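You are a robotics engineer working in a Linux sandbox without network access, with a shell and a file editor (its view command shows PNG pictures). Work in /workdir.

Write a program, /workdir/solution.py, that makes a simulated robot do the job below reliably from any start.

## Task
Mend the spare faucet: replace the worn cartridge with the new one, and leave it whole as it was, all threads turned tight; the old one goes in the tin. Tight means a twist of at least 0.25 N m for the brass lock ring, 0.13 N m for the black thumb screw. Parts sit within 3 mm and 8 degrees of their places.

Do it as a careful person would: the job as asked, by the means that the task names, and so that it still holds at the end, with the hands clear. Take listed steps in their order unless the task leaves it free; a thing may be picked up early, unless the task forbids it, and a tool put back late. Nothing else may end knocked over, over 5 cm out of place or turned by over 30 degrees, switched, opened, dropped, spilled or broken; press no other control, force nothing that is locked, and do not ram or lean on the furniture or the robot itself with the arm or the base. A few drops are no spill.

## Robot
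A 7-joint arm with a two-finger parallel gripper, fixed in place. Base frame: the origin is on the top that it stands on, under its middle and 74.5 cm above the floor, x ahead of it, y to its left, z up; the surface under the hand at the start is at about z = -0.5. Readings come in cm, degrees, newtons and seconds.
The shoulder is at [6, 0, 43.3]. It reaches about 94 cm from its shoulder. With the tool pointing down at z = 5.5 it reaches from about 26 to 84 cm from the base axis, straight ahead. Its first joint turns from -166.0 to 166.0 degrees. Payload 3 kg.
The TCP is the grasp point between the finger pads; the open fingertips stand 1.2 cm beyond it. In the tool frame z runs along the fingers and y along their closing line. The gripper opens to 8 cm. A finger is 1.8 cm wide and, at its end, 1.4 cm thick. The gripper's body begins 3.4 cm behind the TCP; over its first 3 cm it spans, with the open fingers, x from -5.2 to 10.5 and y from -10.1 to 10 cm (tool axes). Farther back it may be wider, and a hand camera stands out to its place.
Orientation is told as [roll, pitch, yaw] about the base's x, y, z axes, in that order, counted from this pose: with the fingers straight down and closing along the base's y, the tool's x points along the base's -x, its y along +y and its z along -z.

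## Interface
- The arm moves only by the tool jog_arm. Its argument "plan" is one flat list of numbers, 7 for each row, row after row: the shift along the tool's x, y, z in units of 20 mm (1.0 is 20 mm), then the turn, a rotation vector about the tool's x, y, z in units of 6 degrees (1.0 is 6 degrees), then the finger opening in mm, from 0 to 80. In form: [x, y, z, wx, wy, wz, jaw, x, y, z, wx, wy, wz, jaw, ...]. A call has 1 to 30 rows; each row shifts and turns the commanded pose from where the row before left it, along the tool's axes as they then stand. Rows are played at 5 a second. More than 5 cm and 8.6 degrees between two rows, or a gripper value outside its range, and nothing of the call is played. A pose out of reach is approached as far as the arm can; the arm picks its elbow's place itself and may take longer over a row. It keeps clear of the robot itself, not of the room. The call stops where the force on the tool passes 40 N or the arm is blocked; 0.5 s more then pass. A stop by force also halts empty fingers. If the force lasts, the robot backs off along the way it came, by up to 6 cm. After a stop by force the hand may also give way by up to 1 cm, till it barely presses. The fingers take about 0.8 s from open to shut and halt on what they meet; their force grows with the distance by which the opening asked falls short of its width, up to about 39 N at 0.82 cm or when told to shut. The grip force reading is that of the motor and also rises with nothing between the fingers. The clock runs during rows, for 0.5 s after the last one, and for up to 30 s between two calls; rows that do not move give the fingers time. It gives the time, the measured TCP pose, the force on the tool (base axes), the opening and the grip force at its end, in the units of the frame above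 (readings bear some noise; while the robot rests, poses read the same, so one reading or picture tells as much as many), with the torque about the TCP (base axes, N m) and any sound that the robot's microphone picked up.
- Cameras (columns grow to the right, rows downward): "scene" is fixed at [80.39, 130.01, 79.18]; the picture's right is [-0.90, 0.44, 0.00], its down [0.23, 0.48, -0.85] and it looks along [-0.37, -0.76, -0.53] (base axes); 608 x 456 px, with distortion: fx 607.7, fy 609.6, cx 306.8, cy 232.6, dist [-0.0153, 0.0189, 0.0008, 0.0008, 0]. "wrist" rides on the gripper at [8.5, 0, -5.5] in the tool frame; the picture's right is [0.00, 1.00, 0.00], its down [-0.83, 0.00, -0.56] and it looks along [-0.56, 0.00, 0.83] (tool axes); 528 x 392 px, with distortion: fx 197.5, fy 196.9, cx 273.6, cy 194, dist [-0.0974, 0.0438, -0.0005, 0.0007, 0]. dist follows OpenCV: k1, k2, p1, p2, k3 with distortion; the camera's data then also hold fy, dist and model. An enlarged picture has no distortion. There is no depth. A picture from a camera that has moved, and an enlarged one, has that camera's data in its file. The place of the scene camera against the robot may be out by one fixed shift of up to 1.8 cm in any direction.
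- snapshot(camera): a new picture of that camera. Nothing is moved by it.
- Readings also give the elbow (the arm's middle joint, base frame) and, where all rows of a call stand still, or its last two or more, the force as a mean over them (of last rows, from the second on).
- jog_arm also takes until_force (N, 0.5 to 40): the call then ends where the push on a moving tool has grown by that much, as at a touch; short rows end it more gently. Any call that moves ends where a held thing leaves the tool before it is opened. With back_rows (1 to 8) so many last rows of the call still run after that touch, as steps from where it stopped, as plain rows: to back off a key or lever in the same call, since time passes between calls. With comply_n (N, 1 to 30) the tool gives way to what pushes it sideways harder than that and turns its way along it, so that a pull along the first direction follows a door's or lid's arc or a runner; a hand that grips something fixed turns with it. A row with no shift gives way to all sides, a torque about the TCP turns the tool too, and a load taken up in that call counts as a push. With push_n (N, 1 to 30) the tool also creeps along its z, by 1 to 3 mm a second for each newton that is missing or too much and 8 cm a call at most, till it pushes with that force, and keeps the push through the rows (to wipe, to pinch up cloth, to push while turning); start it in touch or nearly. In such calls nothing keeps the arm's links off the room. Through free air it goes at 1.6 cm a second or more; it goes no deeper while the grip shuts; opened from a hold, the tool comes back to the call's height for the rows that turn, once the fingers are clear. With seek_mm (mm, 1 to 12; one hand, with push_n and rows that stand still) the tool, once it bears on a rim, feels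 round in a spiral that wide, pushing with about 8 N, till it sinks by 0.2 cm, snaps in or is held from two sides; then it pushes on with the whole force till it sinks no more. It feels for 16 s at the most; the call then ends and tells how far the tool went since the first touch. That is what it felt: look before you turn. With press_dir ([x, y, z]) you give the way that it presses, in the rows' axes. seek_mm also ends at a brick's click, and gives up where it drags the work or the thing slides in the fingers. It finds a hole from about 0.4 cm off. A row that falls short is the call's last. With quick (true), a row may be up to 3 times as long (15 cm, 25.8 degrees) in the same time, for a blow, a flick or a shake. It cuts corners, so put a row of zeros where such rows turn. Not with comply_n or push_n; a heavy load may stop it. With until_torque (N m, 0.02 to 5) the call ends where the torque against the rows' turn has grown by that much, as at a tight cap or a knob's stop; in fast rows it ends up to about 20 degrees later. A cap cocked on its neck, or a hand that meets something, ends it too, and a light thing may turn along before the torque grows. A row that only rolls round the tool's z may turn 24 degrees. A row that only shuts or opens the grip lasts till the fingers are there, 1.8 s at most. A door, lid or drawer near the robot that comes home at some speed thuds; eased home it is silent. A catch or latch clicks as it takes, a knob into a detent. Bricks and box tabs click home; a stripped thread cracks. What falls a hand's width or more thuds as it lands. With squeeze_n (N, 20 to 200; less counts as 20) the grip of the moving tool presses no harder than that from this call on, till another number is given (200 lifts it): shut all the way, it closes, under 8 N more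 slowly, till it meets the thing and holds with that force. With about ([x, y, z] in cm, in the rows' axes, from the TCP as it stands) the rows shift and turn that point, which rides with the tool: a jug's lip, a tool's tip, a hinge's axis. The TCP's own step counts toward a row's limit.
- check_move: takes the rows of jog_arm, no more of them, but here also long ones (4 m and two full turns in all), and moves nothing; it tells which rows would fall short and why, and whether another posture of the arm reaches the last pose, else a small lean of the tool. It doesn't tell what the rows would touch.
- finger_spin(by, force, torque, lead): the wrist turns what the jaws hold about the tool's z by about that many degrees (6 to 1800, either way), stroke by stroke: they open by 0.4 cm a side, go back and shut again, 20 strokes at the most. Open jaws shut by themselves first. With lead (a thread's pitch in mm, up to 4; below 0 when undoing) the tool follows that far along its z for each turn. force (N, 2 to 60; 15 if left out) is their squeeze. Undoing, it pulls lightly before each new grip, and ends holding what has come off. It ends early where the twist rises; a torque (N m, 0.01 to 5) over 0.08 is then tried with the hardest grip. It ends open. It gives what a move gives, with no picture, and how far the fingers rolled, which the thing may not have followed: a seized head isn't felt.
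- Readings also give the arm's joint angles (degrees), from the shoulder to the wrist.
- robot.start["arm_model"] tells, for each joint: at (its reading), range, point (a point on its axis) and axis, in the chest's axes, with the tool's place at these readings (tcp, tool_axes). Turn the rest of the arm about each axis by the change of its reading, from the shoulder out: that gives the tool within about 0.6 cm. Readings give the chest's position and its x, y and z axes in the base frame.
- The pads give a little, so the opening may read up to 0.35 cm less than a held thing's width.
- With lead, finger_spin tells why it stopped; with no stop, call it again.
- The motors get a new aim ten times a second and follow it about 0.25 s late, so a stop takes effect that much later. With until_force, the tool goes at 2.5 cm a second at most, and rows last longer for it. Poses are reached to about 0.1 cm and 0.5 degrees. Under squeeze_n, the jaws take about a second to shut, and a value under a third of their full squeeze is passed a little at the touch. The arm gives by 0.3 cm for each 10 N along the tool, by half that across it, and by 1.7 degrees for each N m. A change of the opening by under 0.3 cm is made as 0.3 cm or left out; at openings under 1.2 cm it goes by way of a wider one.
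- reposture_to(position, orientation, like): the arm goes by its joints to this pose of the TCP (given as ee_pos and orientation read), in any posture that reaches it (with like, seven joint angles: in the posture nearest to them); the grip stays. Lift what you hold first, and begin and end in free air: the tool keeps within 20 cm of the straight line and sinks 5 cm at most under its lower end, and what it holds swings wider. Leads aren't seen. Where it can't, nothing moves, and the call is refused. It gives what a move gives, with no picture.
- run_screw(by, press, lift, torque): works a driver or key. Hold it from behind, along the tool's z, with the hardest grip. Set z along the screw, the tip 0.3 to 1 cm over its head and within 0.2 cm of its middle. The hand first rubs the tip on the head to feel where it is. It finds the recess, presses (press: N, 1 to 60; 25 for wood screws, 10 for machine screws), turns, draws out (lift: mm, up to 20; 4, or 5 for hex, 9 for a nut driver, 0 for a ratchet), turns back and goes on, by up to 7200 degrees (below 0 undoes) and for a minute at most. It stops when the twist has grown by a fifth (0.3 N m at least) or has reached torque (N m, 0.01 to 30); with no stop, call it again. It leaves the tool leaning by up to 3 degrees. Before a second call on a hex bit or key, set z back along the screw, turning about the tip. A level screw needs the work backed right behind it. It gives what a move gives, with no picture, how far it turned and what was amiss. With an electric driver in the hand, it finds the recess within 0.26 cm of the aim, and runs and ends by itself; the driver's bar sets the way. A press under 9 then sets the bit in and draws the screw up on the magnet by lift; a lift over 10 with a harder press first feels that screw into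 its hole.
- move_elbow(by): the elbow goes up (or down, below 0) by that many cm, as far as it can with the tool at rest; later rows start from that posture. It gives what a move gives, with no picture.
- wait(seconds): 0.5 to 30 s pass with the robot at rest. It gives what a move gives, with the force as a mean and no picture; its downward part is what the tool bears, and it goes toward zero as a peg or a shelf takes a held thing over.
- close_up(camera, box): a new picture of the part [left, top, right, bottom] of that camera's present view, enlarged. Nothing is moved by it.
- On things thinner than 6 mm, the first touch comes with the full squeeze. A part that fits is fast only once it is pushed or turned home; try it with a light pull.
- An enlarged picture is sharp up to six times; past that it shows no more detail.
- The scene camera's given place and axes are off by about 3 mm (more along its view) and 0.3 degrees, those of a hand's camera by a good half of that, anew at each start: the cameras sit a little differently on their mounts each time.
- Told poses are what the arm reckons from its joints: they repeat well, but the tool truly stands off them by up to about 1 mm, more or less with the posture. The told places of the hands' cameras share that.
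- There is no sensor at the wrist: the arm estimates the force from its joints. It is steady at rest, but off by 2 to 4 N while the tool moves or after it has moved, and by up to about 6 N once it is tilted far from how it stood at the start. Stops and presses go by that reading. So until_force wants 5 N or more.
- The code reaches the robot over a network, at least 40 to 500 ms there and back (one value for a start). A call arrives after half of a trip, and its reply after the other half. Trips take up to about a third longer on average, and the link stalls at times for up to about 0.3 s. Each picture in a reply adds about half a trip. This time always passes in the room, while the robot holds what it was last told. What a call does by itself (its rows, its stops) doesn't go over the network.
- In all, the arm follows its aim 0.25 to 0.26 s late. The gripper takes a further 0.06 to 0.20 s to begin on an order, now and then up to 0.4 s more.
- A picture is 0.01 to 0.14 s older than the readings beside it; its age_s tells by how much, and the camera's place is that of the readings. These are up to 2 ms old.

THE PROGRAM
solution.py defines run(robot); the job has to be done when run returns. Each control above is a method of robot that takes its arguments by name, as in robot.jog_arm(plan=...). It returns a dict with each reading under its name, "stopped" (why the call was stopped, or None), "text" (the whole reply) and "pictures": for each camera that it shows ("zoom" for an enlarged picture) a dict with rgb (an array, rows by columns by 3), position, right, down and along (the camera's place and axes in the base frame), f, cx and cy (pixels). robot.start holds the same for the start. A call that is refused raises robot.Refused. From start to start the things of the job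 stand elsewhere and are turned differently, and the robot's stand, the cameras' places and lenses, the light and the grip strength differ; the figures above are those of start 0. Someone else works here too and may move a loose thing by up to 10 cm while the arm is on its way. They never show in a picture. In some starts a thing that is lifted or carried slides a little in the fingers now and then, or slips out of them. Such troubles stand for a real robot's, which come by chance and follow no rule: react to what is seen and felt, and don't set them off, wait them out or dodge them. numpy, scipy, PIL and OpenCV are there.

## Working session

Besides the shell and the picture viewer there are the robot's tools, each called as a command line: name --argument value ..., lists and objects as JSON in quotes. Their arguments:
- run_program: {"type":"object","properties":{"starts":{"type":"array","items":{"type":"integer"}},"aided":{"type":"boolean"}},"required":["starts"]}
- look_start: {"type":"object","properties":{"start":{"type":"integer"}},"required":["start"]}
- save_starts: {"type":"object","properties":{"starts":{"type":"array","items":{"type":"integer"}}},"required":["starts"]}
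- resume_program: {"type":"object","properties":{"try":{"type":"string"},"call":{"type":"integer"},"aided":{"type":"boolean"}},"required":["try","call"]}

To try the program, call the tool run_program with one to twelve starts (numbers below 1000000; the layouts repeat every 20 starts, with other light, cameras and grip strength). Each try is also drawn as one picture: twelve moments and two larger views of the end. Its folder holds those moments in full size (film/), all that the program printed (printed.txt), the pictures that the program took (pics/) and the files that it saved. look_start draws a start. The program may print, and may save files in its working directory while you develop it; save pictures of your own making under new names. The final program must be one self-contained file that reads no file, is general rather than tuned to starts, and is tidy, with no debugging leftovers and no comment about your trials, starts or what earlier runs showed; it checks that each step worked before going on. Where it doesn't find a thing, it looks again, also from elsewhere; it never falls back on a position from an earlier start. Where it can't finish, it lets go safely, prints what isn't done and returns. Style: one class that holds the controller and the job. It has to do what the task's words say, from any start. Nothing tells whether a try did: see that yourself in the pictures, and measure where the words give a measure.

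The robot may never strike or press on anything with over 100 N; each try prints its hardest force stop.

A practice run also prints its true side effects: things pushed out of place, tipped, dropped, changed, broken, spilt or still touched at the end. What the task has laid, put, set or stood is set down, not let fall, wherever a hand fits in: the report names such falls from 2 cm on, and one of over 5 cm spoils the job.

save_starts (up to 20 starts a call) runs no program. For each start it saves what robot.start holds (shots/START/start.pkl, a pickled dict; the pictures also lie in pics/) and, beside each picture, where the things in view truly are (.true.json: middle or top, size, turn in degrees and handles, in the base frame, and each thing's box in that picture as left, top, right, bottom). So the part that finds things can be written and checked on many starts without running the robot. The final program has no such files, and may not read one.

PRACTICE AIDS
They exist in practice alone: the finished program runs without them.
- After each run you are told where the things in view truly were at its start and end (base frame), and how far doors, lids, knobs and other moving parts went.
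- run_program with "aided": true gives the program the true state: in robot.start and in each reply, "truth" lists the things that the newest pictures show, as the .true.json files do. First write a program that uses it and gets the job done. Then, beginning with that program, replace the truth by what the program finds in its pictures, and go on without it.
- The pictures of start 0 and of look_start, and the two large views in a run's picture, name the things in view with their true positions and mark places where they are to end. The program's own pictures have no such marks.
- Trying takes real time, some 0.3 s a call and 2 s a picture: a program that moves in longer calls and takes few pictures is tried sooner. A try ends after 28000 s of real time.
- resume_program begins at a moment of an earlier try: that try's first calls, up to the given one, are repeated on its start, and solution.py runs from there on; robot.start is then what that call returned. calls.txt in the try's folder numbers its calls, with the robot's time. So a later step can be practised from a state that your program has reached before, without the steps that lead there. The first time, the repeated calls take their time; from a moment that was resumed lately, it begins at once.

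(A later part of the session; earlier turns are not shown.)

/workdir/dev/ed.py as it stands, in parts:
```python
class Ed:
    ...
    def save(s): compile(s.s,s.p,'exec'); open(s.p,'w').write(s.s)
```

run_program --starts '[100,101,102,103,104,105,106,107,108,109,110,111]'

```text
start 100: the program ran to its end; ended at 1657 s after 1022 calls; force stops 0; side effects: none; picture: runs/055_start100/film.png
truly, at the start (base frame, cm): new cartridge middle [30.3, 18.6, 4.0], turned -57.0 degrees; tap lever middle [36.9, 33.5, 13.9], turned -138.0 degrees; chrome dome middle [39.1, 31.0, 10.9], turned -138.0 degrees; black thumb screw middle [39.1, 31.0, 14.4], turned -138.0 degrees; scrap top [48.4, 51.5, 0.9], turned -138.0 degrees; spare faucet middle [37.0, 33.3, 5.5], turned -138.0 degrees; tap parts board middle [35.6, 35.0, 0.0], turned -138.0 degrees; tin middle [48.4, 51.5, 1.8], turned -138.0 degrees
truly, at the end (base frame, cm): tap lever middle [36.8, 33.3, 13.9], turned -134.0 degrees; chrome dome middle [39.1, 31.0, 10.9], turned -168.0 degrees; black thumb screw middle [39.1, 31.0, 14.4], turned -47.0 degrees; worn cartridge middle [48.5, 51.5, 4.5], turned 176.0 degrees; scrap top [48.5, 51.6, 0.9], turned -138.0 degrees; spare faucet middle [37.0, 33.4, 5.5], turned -139.0 degrees; tap parts board middle [35.6, 35.0, 0.0], turned -138.0 degrees; tap leaflet middle [51.2, 8.4, 13.4], turned -136.0 degrees; tin middle [48.5, 51.6, 1.8], turned -138.0 degrees
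The faucet is mended.

start 101: the program ran to its end; ended at 1146 s after 734 calls; force stops 0; side effects: none; picture: runs/055_start101/film.png
truly, at the start (base frame, cm): new cartridge middle [21.2, 30.7, 3.5], turned -32.0 degrees; tap lever middle [21.1, 47.2, 13.1], turned -101.0 degrees; chrome dome middle [24.3, 46.5, 10.2], turned -101.0 degrees; black thumb screw middle [24.3, 46.5, 13.7], turned 116.0 degrees; scrap top [19.2, 69.1, 0.3], turned -101.0 degrees; tap leaflet middle [46.1, 34.2, 13.0], turned -100.0 degrees; spare faucet middle [21.2, 47.1, 4.9], turned -101.0 degrees; tap parts board middle [19.0, 47.6, -0.5], turned -101.0 degrees
truly, at the end (base frame, cm): tap lever middle [21.1, 46.9, 13.1], turned -96.0 degrees; chrome dome middle [24.3, 46.5, 10.2], turned -105.0 degrees; black thumb screw middle [24.3, 46.5, 13.6], turned -105.0 degrees; worn cartridge middle [19.2, 69.0, 3.8], turned -54.0 degrees; scrap top [19.2, 69.1, 0.3], turned -101.0 degrees; spare faucet middle [21.3, 47.2, 4.9], turned -101.0 degrees; tap parts board middle [19.0, 47.6, -0.5], turned -101.0 degrees; tap leaflet middle [46.1, 34.2, 13.0], turned -100.0 degrees; tin middle [19.2, 69.1, 1.1], turned -101.0 degrees
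The faucet is mended.

start 102: the program ran to its end; ended at 1048 s after 650 calls; force stops 0; side effects: none; picture: runs/055_start102/film.png
truly, at the start (base frame, cm): new cartridge middle [51.4, 17.1, 3.8], turned 82.0 degrees; tap lever middle [54.6, 31.7, 13.1], turned -141.0 degrees; chrome dome middle [56.6, 29.2, 10.3], turned -141.0 degrees; black thumb screw middle [56.6, 29.2, 13.6], turned -141.0 degrees; scrap top [67.7, 49.6, 0.8], turned -141.0 degrees; spare faucet middle [54.7, 31.6, 5.2], turned -141.0 degrees; tap parts board middle [53.4, 33.3, 0.0], turned -141.0 degrees
truly, at the end (base frame, cm): tap lever middle [54.7, 31.4, 13.1], turned -138.0 degrees; chrome dome middle [56.7, 29.0, 10.3], turned 172.0 degrees; black thumb screw middle [56.7, 29.0, 13.6], turned 4.0 degrees; worn cartridge middle [66.0, 48.7, 4.2], turned -95.0 degrees; scrap top [67.7, 49.6, 0.8], turned -141.0 degrees; spare faucet middle [54.9, 31.4, 5.2], turned -142.0 degrees; tap parts board middle [53.4, 33.3, 0.0], turned -141.0 degrees; tap leaflet middle [69.7, 10.2, 13.1], turned -140.0 degrees; tin middle [67.7, 49.6, 1.8], turned -141.0 degrees
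The faucet is mended.

start 103: the program ran to its end; ended at 1079 s after 711 calls; force stops 0; side effects: none; picture: runs/055_start103/film.png
truly, at the start (base frame, cm): new cartridge middle [25.8, 16.5, 3.7], turned -78.0 degrees; tap lever middle [43.5, 32.7, 13.3], turned -141.0 degrees; chrome dome middle [45.5, 30.2, 10.4], turned -141.0 degrees; black thumb screw middle [45.5, 30.2, 13.8], turned -36.0 degrees; scrap top [55.4, 50.1, 0.7], turned -141.0 degrees; spare faucet middle [43.6, 32.6, 5.2], turned -141.0 degrees; tap leaflet middle [58.8, 7.6, 12.7], turned -131.0 degrees; tap parts board middle [42.2, 34.3, -0.2], turned -141.0 degrees
truly, at the end (base frame, cm): tap lever middle [43.6, 32.8, 13.3], turned -139.0 degrees; chrome dome middle [45.6, 30.3, 10.4], turned -140.0 degrees; black thumb screw middle [45.6, 30.3, 13.8], turned -158.0 degrees; worn cartridge middle [55.5, 50.3, 4.1], turned -96.0 degrees; scrap top [55.5, 50.1, 0.7], turned -141.0 degrees; spare faucet middle [43.7, 32.7, 5.2], turned -141.0 degrees; tap parts board middle [42.3, 34.4, -0.2], turned -141.0 degrees; tap leaflet middle [58.8, 7.6, 12.7], turned -131.0 degrees; tin middle [55.5, 50.1, 1.6], turned -141.0 degrees
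The faucet is mended.

start 104: the program ran to its end; ended at 1265 s after 707 calls; force stops 0; side effects: none; picture: runs/055_start104/film.png
truly, at the start (base frame, cm): new cartridge middle [32.4, 30.0, 4.1], turned -84.0 degrees; tap lever middle [42.3, 45.1, 13.4], turned -128.0 degrees; chrome dome middle [44.8, 43.1, 10.7], turned -128.0 degrees; black thumb screw middle [44.8, 43.1, 14.1], turned -108.0 degrees; scrap top [50.3, 64.8, 1.1], turned -128.0 degrees; spare faucet middle [42.4, 45.0, 5.6], turned -128.0 degrees; tap parts board middle [40.7, 46.3, 0.3], turned -128.0 degrees; tin middle [50.3, 64.8, 2.0], turned -128.0 degrees
truly, at the end (base frame, cm): tap lever middle [42.2, 45.0, 13.5], turned -130.0 degrees; chrome dome middle [44.6, 42.9, 10.7], turned -134.0 degrees; black thumb screw middle [44.6, 42.9, 14.0], turned -126.0 degrees; worn cartridge middle [48.9, 63.2, 4.6], turned -83.0 degrees; scrap top [50.3, 64.9, 1.1], turned -128.0 degrees; spare faucet middle [42.4, 45.0, 5.6], turned -132.0 degrees; tap parts board middle [40.7, 46.4, 0.3], turned -128.0 degrees; tap leaflet middle [64.8, 29.3, 13.9], turned -129.0 degrees; tin middle [50.3, 64.9, 2.0], turned -128.0 degrees
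The faucet is mended.

start 105: the program ran to its end; ended at 1098 s after 688 calls; force stops 0; side effects: none; picture: runs/055_start105/film.png
truly, at the start (base frame, cm): new cartridge middle [28.8, 1.2, 3.9], turned -175.0 degrees; tap lever middle [51.8, 4.6, 13.8], turned -176.0 degrees; chrome dome middle [52.0, 1.2, 10.9], turned -176.0 degrees; black thumb screw middle [52.0, 1.2, 14.5], turned 177.0 degrees; scrap top [71.6, 11.8, 0.6], turned -176.0 degrees; tap leaflet middle [55.1, -26.1, 13.3], turned -165.0 degrees; spare faucet middle [51.8, 4.5, 5.4], turned -176.0 degrees; tap parts board middle [51.6, 6.6, -0.2], turned -176.0 degrees
truly, at the end (base frame, cm): tap lever middle [51.9, 4.7, 13.9], turned -178.0 degrees; chrome dome middle [52.1, 1.2, 10.9], turned 36.0 degrees; black thumb screw middle [52.1, 1.2, 14.4], turned -171.0 degrees; worn cartridge middle [71.9, 11.9, 4.3], turned -135.0 degrees; scrap top [71.7, 11.8, 0.6], turned -176.0 degrees; spare faucet middle [51.9, 4.5, 5.4], turned -176.0 degrees; tap parts board middle [51.7, 6.6, -0.2], turned -176.0 degrees; tap leaflet middle [55.1, -26.1, 13.3], turned -165.0 degrees; tin middle [71.7, 11.8, 1.5], turned -176.0 degrees
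The faucet is mended.

start 106: the program ran to its end; ended at 1156 s after 678 calls; force stops 1, the hardest at 40 N; side effects: none; picture: runs/055_start106/film.png
truly, at the start (base frame, cm): new cartridge middle [30.3, 30.7, 3.3], turned 91.0 degrees; tap lever middle [35.4, 40.3, 12.5], turned -125.0 degrees; chrome dome middle [38.0, 38.4, 9.8], turned -125.0 degrees; black thumb screw middle [38.0, 38.4, 13.2], turned 169.0 degrees; scrap top [42.5, 60.8, 0.3], turned -125.0 degrees; tap leaflet middle [57.7, 21.1, 11.8], turned -127.0 degrees; spare faucet middle [35.6, 40.2, 4.7], turned -125.0 degrees; tap parts board middle [33.7, 41.5, -0.5], turned -125.0 degrees
truly, at the end (base frame, cm): tap lever middle [35.4, 40.1, 12.6], turned -124.0 degrees; chrome dome middle [37.9, 38.3, 9.8], turned -129.0 degrees; black thumb screw middle [37.9, 38.3, 13.1], turned -147.0 degrees; worn cartridge middle [42.3, 60.6, 3.7], turned -81.0 degrees; scrap top [42.5, 60.8, 0.3], turned -125.0 degrees; spare faucet middle [35.6, 40.2, 4.7], turned -129.0 degrees; tap parts board middle [33.7, 41.5, -0.5], turned -125.0 degrees; tap leaflet middle [57.7, 21.1, 11.8], turned -127.0 degrees; tin middle [42.5, 60.8, 1.2], turned -125.0 degrees
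The faucet is mended.

start 107: the program ran to its end; ended at 1281 s after 860 calls; force stops 0; side effects: none; picture: runs/055_start107/film.png
truly, at the start (base frame, cm): new cartridge middle [42.2, 12.8, 4.3], turned 106.0 degrees; tap lever middle [50.6, 25.5, 13.9], turned -143.0 degrees; chrome dome middle [52.6, 22.9, 11.1], turned -143.0 degrees; black thumb screw middle [52.6, 22.9, 14.6], turned 8.0 degrees; scrap top [63.1, 42.0, 1.2], turned -143.0 degrees; spare faucet middle [50.7, 25.4, 5.8], turned -143.0 degrees; tap parts board middle [49.4, 27.1, 0.3], turned -143.0 degrees; tap leaflet middle [67.6, 2.3, 13.1], turned -155.0 degrees
truly, at the end (base frame, cm): tap lever middle [50.6, 25.4, 14.0], turned -141.0 degrees; chrome dome middle [52.6, 22.8, 11.1], turned -25.0 degrees; black thumb screw middle [52.6, 22.8, 14.5], turned -40.0 degrees; worn cartridge middle [63.0, 41.9, 4.7], turned -98.0 degrees; scrap top [63.2, 42.1, 1.2], turned -143.0 degrees; spare faucet middle [50.8, 25.4, 5.8], turned -145.0 degrees; tap parts board middle [49.5, 27.2, 0.3], turned -143.0 degrees; tap leaflet middle [67.6, 2.3, 13.1], turned -155.0 degrees; tin middle [63.2, 42.1, 2.0], turned -143.0 degrees
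The faucet is mended.

start 108: the program ran to its end; ended at 1012 s after 600 calls; force stops 1, the hardest at 40 N; side effects: none; picture: runs/055_start108/film.png
truly, at the start (base frame, cm): new cartridge middle [33.9, 27.0, 4.3], turned 116.0 degrees; tap lever middle [48.2, 40.5, 14.2], turned -139.0 degrees; chrome dome middle [50.4, 38.0, 11.2], turned -139.0 degrees; black thumb screw middle [50.4, 38.0, 14.7], turned -139.0 degrees; scrap top [59.7, 58.5, 1.1], turned -139.0 degrees; spare faucet middle [48.3, 40.4, 5.8], turned -139.0 degrees; tap parts board middle [46.9, 42.1, 0.2], turned -139.0 degrees; tap leaflet middle [65.3, 21.0, 12.9], turned -139.0 degrees
truly, at the end (base frame, cm): tap lever middle [48.4, 40.6, 14.2], turned -140.0 degrees; chrome dome middle [50.5, 38.0, 11.2], turned -160.0 degrees; black thumb screw middle [50.5, 38.0, 14.7], turned -88.0 degrees; worn cartridge middle [58.5, 57.3, 4.7], turned -94.0 degrees; scrap top [59.7, 58.6, 1.1], turned -139.0 degrees; spare faucet middle [48.4, 40.4, 5.8], turned -139.0 degrees; tap parts board middle [46.9, 42.1, 0.2], turned -139.0 degrees; tap leaflet middle [65.3, 21.0, 12.9], turned -139.0 degrees; tin middle [59.7, 58.6, 2.1], turned -139.0 degrees
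The faucet is mended.

start 109: the program ran to its end; ended at 1076 s after 701 calls; force stops 0; side effects: none; picture: runs/055_start109/film.png
truly, at the start (base frame, cm): new cartridge middle [28.6, -1.7, 3.9], turned 163.0 degrees; tap lever middle [46.3, 8.6, 13.2], turned -169.0 degrees; chrome dome middle [46.8, 5.5, 10.3], turned -169.0 degrees; black thumb screw middle [46.8, 5.5, 13.7], turned -169.0 degrees; scrap top [65.0, 17.8, 0.8], turned -169.0 degrees; tap leaflet middle [47.9, -19.5, 13.0], turned -172.0 degrees; spare faucet middle [46.3, 8.4, 5.3], turned -169.0 degrees; tap parts board middle [45.9, 10.5, 0.0], turned -169.0 degrees; tin middle [65.0, 17.8, 1.7], turned -169.0 degrees
truly, at the end (base frame, cm): tap lever middle [46.1, 8.5, 13.2], turned -165.0 degrees; chrome dome middle [46.8, 5.4, 10.3], turned -170.0 degrees; black thumb screw middle [46.8, 5.4, 13.7], turned 153.0 degrees; worn cartridge middle [65.1, 17.9, 4.2], turned -126.0 degrees; scrap top [65.1, 17.9, 0.8], turned -169.0 degrees; spare faucet middle [46.3, 8.4, 5.3], turned -170.0 degrees; tap parts board middle [45.9, 10.5, 0.0], turned -169.0 degrees; tap leaflet middle [47.9, -19.5, 13.0], turned -172.0 degrees; tin middle [65.1, 17.9, 1.7], turned -169.0 degrees
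The faucet is mended.

start 110: the program ran to its end; ended at 1130 s after 734 calls; force stops 0; side effects: none; picture: runs/055_start110/film.png
truly, at the start (base frame, cm): new cartridge middle [11.0, 34.7, 3.6], turned -148.0 degrees; tap lever middle [8.9, 48.3, 13.5], turned -102.0 degrees; chrome dome middle [12.3, 47.6, 10.6], turned -102.0 degrees; black thumb screw middle [12.3, 47.6, 14.2], turned -110.0 degrees; scrap top [7.5, 70.5, 0.4], turned -102.0 degrees; spare faucet middle [9.1, 48.3, 5.1], turned -102.0 degrees; tap parts board middle [6.9, 48.8, -0.5], turned -102.0 degrees; tap leaflet middle [32.7, 36.3, 12.5], turned -104.0 degrees; tin middle [7.5, 70.5, 1.3], turned -102.0 degrees
truly, at the end (base frame, cm): tap lever middle [8.9, 48.3, 13.6], turned -100.0 degrees; chrome dome middle [12.3, 47.6, 10.6], turned -43.0 degrees; black thumb screw middle [12.3, 47.6, 14.2], turned -62.0 degrees; worn cartridge middle [7.3, 70.9, 4.0], turned -149.0 degrees; scrap top [7.5, 70.6, 0.4], turned -102.0 degrees; spare faucet middle [9.1, 48.3, 5.1], turned -103.0 degrees; tap parts board middle [6.9, 48.8, -0.5], turned -102.0 degrees; tap leaflet middle [32.7, 36.3, 12.5], turned -104.0 degrees; tin middle [7.5, 70.6, 1.3], turned -102.0 degrees
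The faucet is mended.

start 111: the program ran to its end; ended at 1171 s after 772 calls; force stops 0; side effects: none; picture: runs/055_start111/film.png
truly, at the start (base frame, cm): new cartridge middle [43.1, 17.2, 3.7], turned 125.0 degrees; tap lever middle [47.4, 28.9, 13.3], turned -142.0 degrees; chrome dome middle [49.4, 26.3, 10.5], turned -142.0 degrees; black thumb screw middle [49.4, 26.3, 14.0], turned -85.0 degrees; scrap top [59.9, 45.7, 0.5], turned -142.0 degrees; spare faucet middle [47.5, 28.7, 5.2], turned -142.0 degrees; tap parts board middle [46.2, 30.4, -0.3], turned -142.0 degrees
truly, at the end (base frame, cm): tap lever middle [47.6, 28.8, 13.4], turned -144.0 degrees; chrome dome middle [49.5, 26.1, 10.5], turned -144.0 degrees; black thumb screw middle [49.5, 26.1, 13.9], turned -123.0 degrees; worn cartridge middle [59.9, 45.6, 4.1], turned -96.0 degrees; scrap top [59.9, 45.7, 0.5], turned -142.0 degrees; spare faucet middle [47.6, 28.6, 5.2], turned -144.0 degrees; tap parts board middle [46.2, 30.5, -0.3], turned -142.0 degrees; tap leaflet middle [68.0, 4.6, 12.8], turned -140.0 degrees; tin middle [59.9, 45.7, 1.4], turned -142.0 degrees
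The faucet is mended.
```

```bash
cd /workdir; ls runs/055_start100 runs/055_start100/film | head -40; head -5 runs/055_start100/calls.txt | cut -c1-400; tail -32 runs/055_start100/calls.txt | cut -c1-260; for s in 100 101 102 103 104 105 106 107 108 109 110 111; do echo "$s: $(grep -c 'left the tool' runs/055_start$s/calls.txt) slips, $(grep -ci 'thud' runs/055_start$s/calls.txt) thuds, $(grep -ci 'crack' runs/055_start$s/calls.txt) cracks"; done
```

```text
runs/055_start100:
calls.txt
film
film.png
pics
printed.txt
solution.py

runs/055_start100/film:
00_0s.png
01_48s.png
02_89s.png
03_162s.png
04_254s.png
05_400s.png
06_555s.png
07_762s.png
08_940s.png
09_1167s.png
10_1365s.png
11_1657s.png
1 0.2 s snapshot
2 2.4 s jog_arm
3 4.3 s jog_arm
4 4.4 s close_up
5 7.7 s jog_arm
991 1622.3 s jog_arm
992 1623.1 s jog_arm
993 1624.3 s jog_arm
994 1625.2 s jog_arm
995 1626.0 s jog_arm
996 1626.9 s jog_arm
997 1627.7 s jog_arm
998 1628.5 s jog_arm
999 1629.4 s jog_arm
1000 1630.2 s jog_arm
1001 1631.0 s jog_arm
1002 1631.9 s jog_arm
1003 1632.7 s jog_arm
1004 1633.8 s jog_arm
1005 1634.8 s jog_arm
1006 1635.7 s jog_arm
1007 1636.5 s jog_arm
1008 1637.7 s jog_arm
1009 1638.5 s jog_arm
1010 1639.4 s jog_arm
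1011 1640.2 s jog_arm
1012 1641.2 s jog_arm
1013 1642.7 s jog_arm
1014 1643.9 s jog_arm
1015 1644.1 s check_move
1016 1647.6 s jog_arm
1017 1648.4 s jog_arm
1018 1650.5 s jog_arm
1019 1653.3 s jog_arm
1020 1654.6 s jog_arm
1021 1655.4 s jog_arm
1022 1656.5 s jog_arm
100: 0 slips, 0 thuds, 0 cracks
101: 0 slips, 0 thuds, 0 cracks
102: 0 slips, 0 thuds, 0 cracks
103: 0 slips, 0 thuds, 0 cracks
104: 0 slips, 0 thuds, 0 cracks
105: 0 slips, 0 thuds, 0 cracks
106: 0 slips, 0 thuds, 0 cracks
107: 0 slips, 0 thuds, 0 cracks
108: 0 slips, 0 thuds, 0 cracks
109: 0 slips, 0 thuds, 0 cracks
110: 0 slips, 0 thuds, 0 cracks
111: 0 slips, 0 thuds, 0 cracks
```

View /workdir/runs/055_start100/film.png

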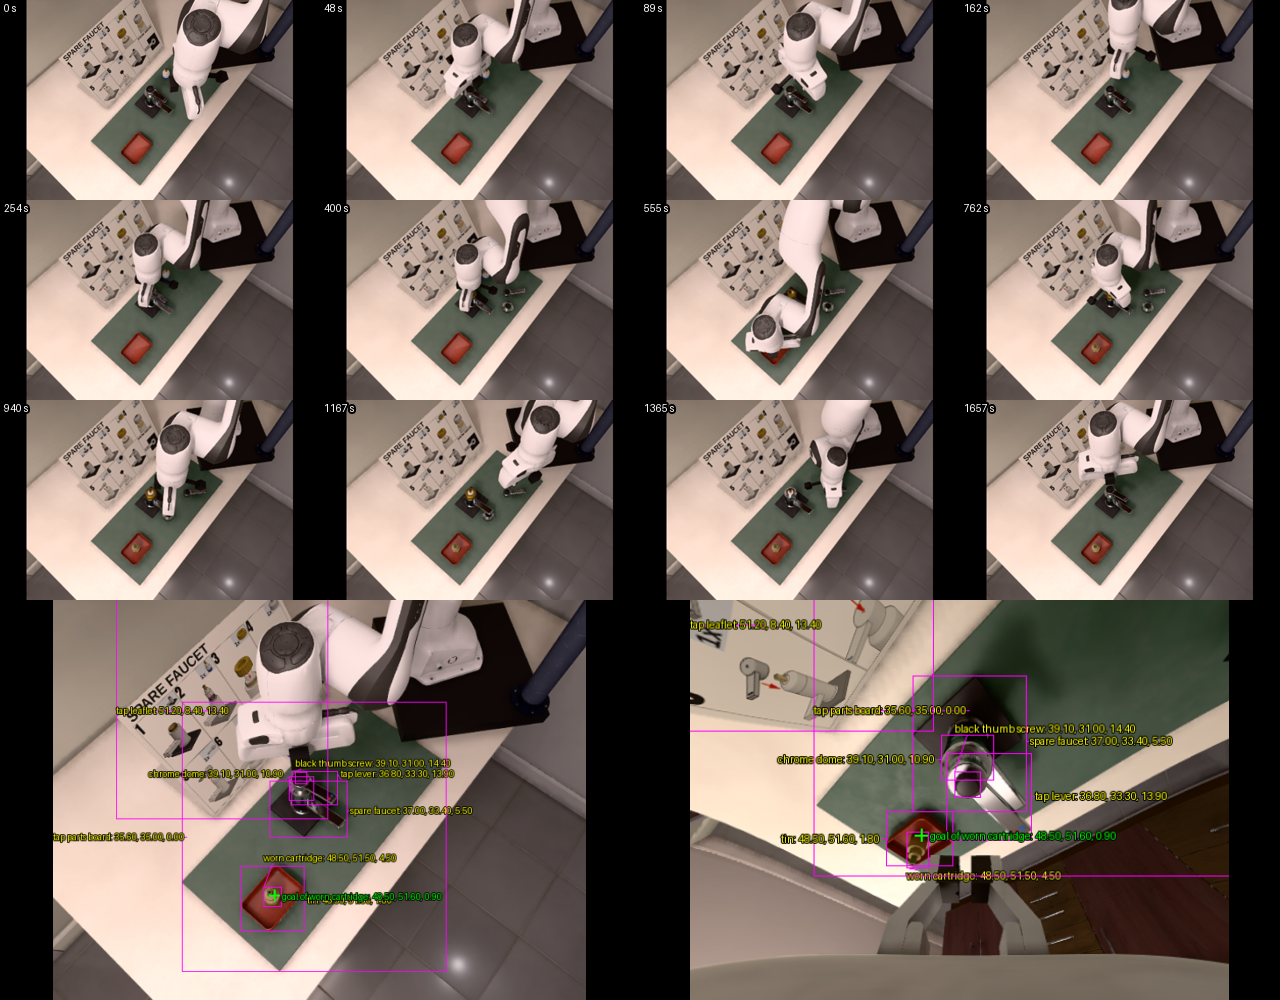

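```bash
cd /workdir; for s in 100 101 102 103 104 105 106 107 108 109 110 111; do echo "$s: $(ls runs/055_start$s/pics | grep -c png) pics, $(grep -c close_up runs/055_start$s/calls.txt) close-ups"; done; ls runs/055_start100/pics | head -20
cat > dev/sheet.py <<'E'
import sys,glob,os
from PIL import Image, ImageDraw
run=sys.argv[1]; a=int(sys.argv[2]); b=int(sys.argv[3]); out=sys.argv[4]
fs=sorted(glob.glob(f'runs/{run}/pics/*zoom*.png')+glob.glob(f'runs/{run}/pics/*zoom*.jpg'), key=lambda f:int(os.path.basename(f).split('_')[0]))[a:b]
W,H,C=160,119,10
im=Image.new('RGB',(W*C,H*((len(fs)+C-1)//C)))
d=ImageDraw.Draw(im)
for i,f in enumerate(fs):
    im.paste(Image.open(f).convert('RGB').resize((W,H)),(W*(i%C),H*(i//C)))
    d.text((W*(i%C)+2,H*(i//C)+2),os.path.basename(f).split('_')[0],fill=(255,255,0))
im.save(out)
E
python3 dev/sheet.py 055_start100 20 200 m1.png
```

```text
100: 128 pics, 125 close-ups
101: 71 pics, 68 close-ups
102: 71 pics, 68 close-ups
103: 71 pics, 68 close-ups
104: 95 pics, 92 close-ups
105: 84 pics, 81 close-ups
106: 74 pics, 71 close-ups
107: 84 pics, 81 close-ups
108: 71 pics, 68 close-ups
109: 71 pics, 68 close-ups
110: 74 pics, 71 close-ups
111: 75 pics, 72 close-ups
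000_scene.json
000_scene.png
000_wrist.json
000_wrist.png
001_scene.json
001_scene.png
004_zoom.json
004_zoom.png
007_zoom.json
007_zoom.png
009_zoom.json
009_zoom.png
012_zoom.json
012_zoom.png
017_zoom.json
017_zoom.png
018_zoom.json
018_zoom.png
023_zoom.json
023_zoom.png
```

View /workdir/m1.png

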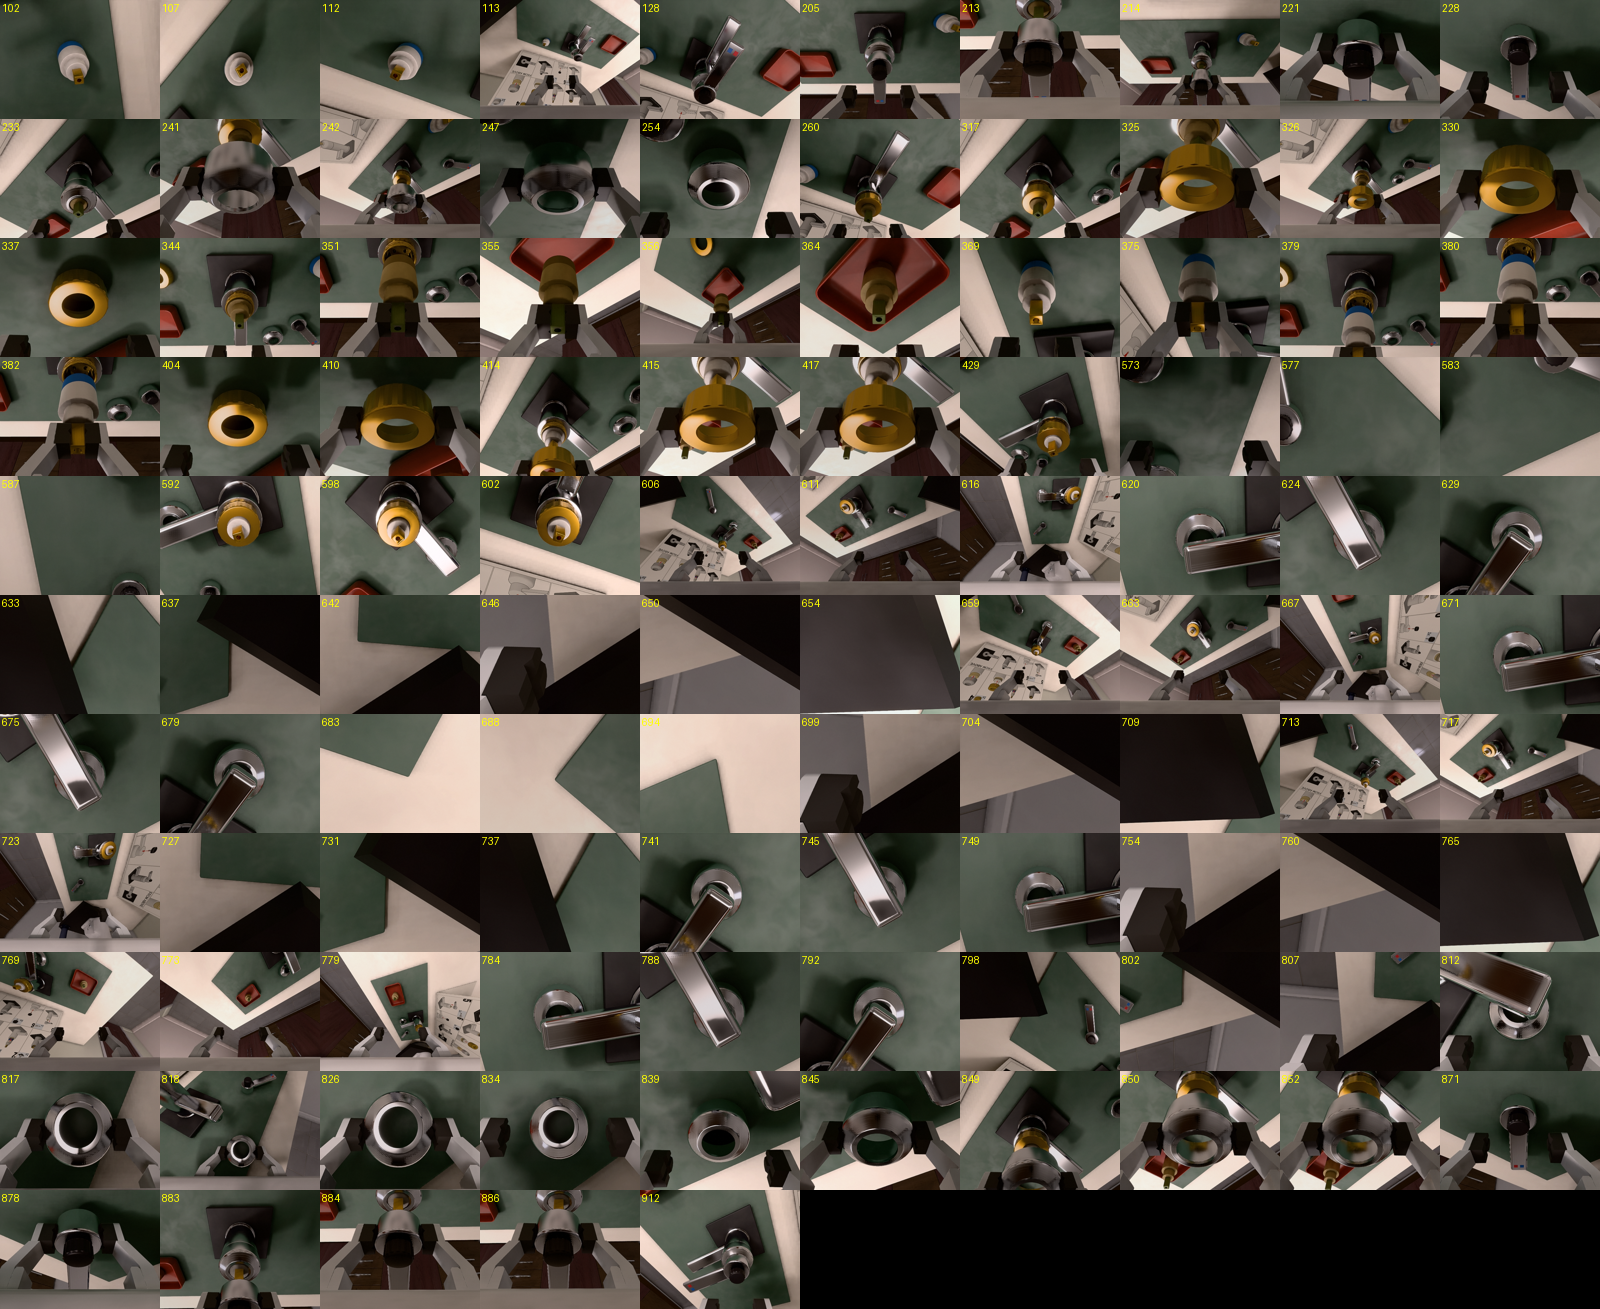

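```bash
cd /workdir; python3 dev/sheet.py 055_start104 14 200 m1.png; python3 dev/sheet.py 055_start105 14 200 m2.png; python3 dev/sheet.py 055_start107 14 200 m3.png
```

```text
(no output)
```

View /workdir/m1.png

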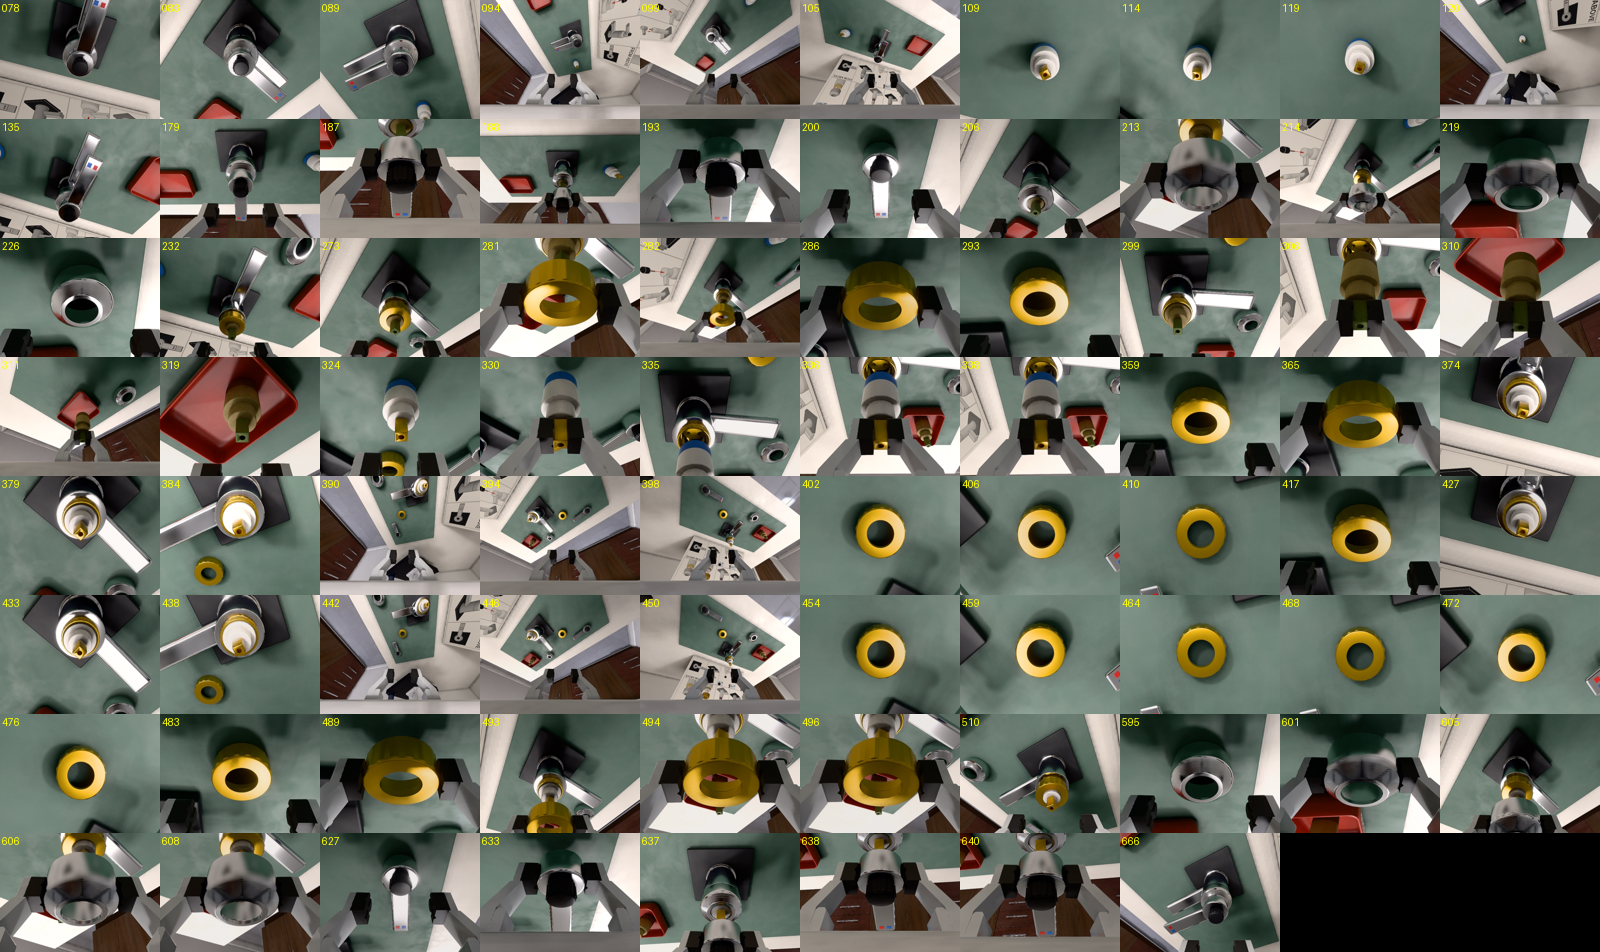

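View /workdir/m2.png

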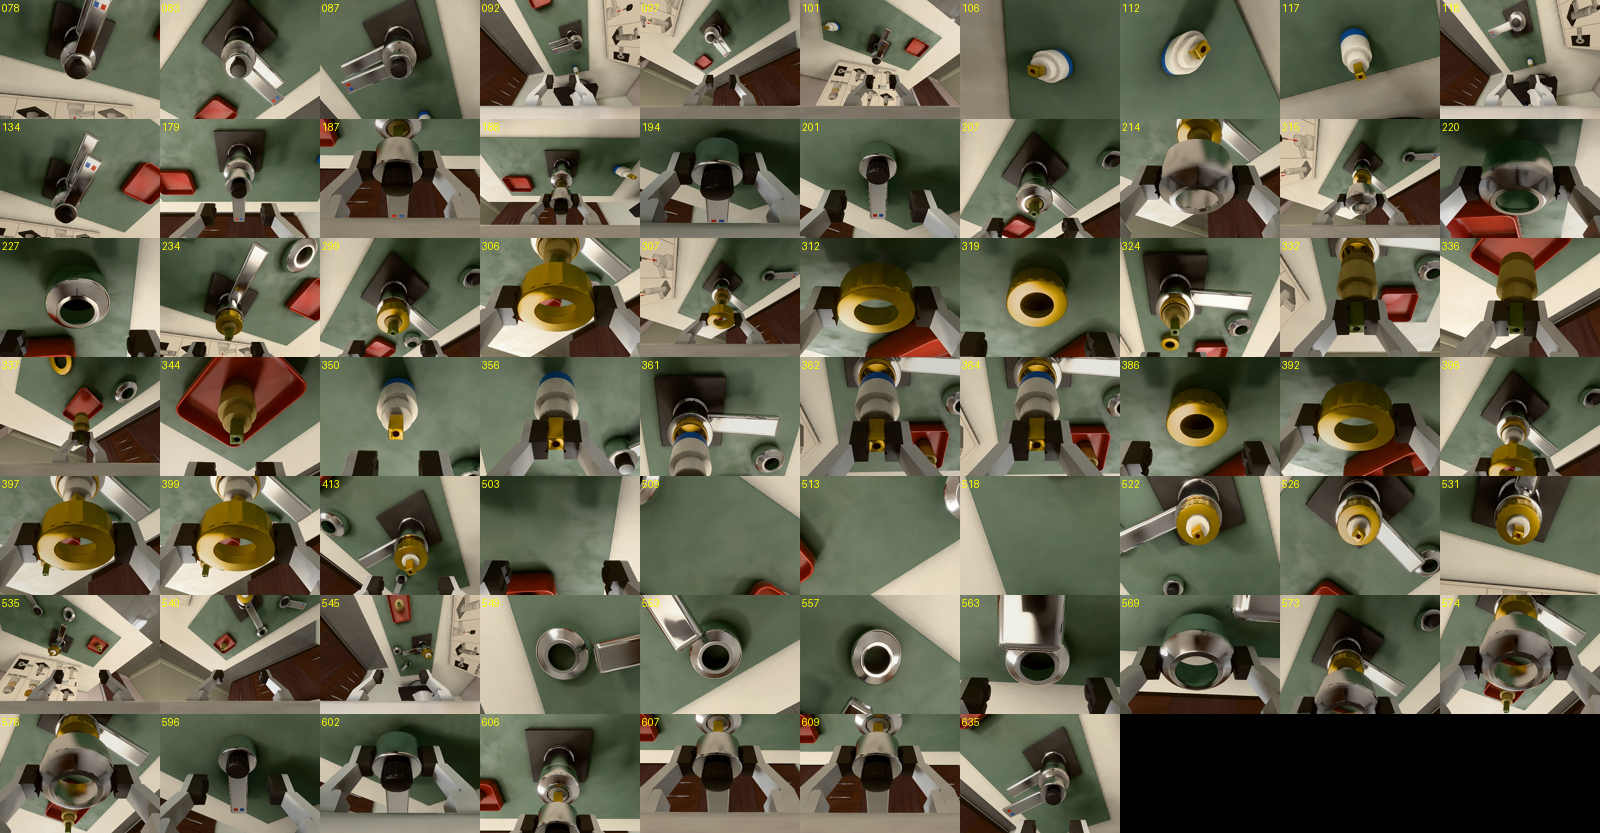

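View /workdir/m3.png

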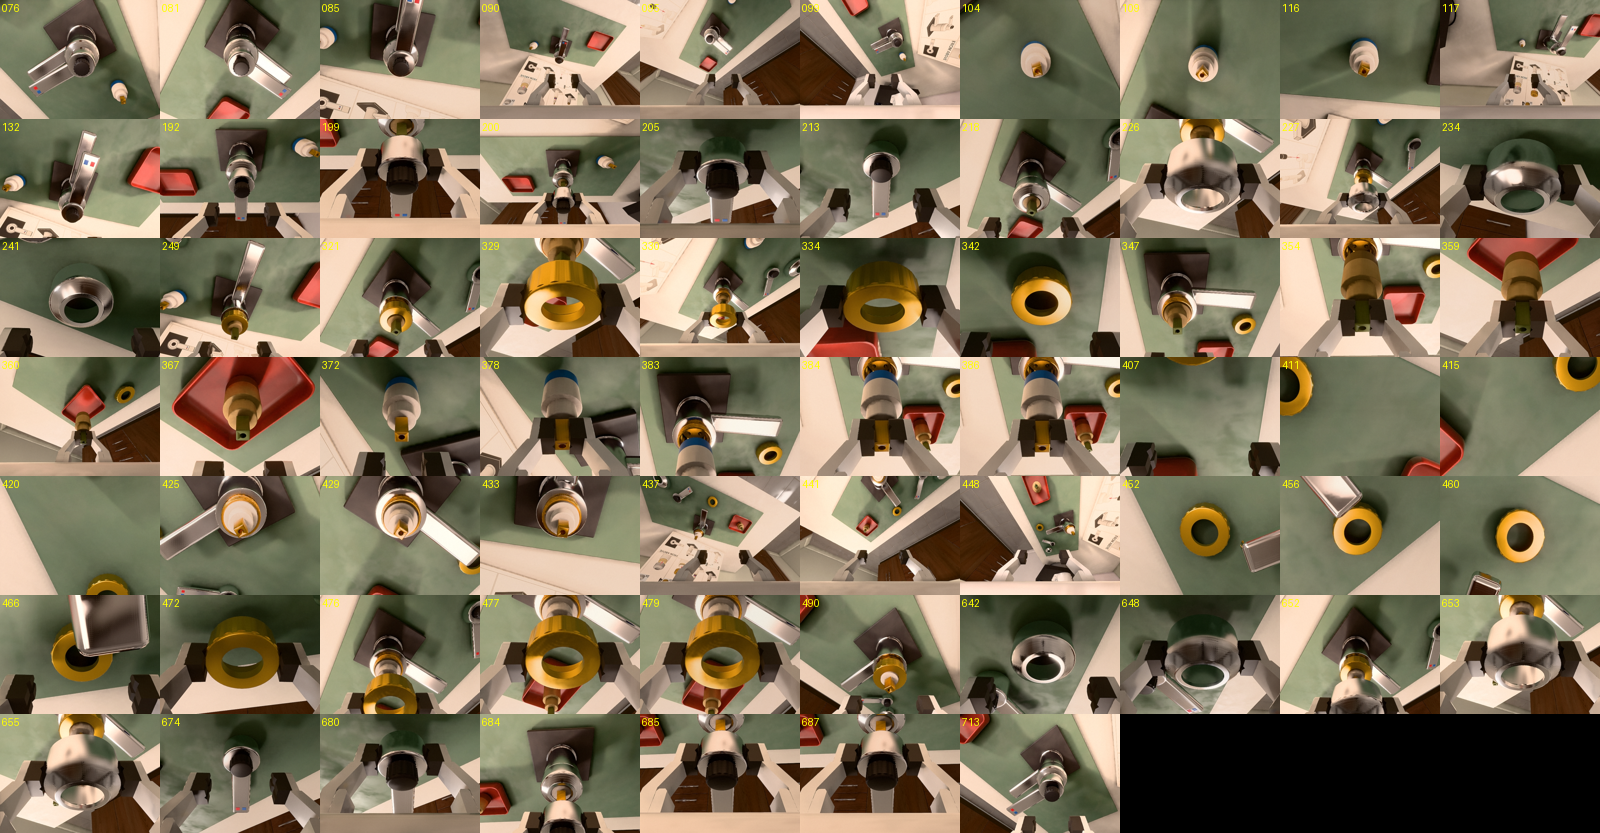

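```bash
cd /workdir; cat > dev/sheet.py <<'E'
import sys,glob,os
from PIL import Image, ImageDraw
out=sys.argv[1]
W,H,C=100,74,19
sheets=[]
for run in sys.argv[2:]:
    fs=sorted(glob.glob(f'runs/{run}/pics/*zoom*.png'), key=lambda f:int(os.path.basename(f).split('_')[0]))
    im=Image.new('RGB',(W*C,H*((len(fs)+C-1)//C)+14))
    d=ImageDraw.Draw(im); d.text((2,1),run,fill=(255,255,255))
    for i,f in enumerate(fs):
        im.paste(Image.open(f).convert('RGB').resize((W,H)),(W*(i%C),14+H*(i//C)))
        d.text((W*(i%C)+2,H*(i//C)+16),os.path.basename(f).split('_')[0],fill=(255,255,0))
    sheets.append(im)
im=Image.new('RGB',(W*C,sum(s.height for s in sheets))); y=0
for s in sheets: im.paste(s,(0,y)); y+=s.height
im.save(out)
E
python3 dev/sheet.py m1.png 055_start106 055_start110 055_start111
```

```text
(no output)
```

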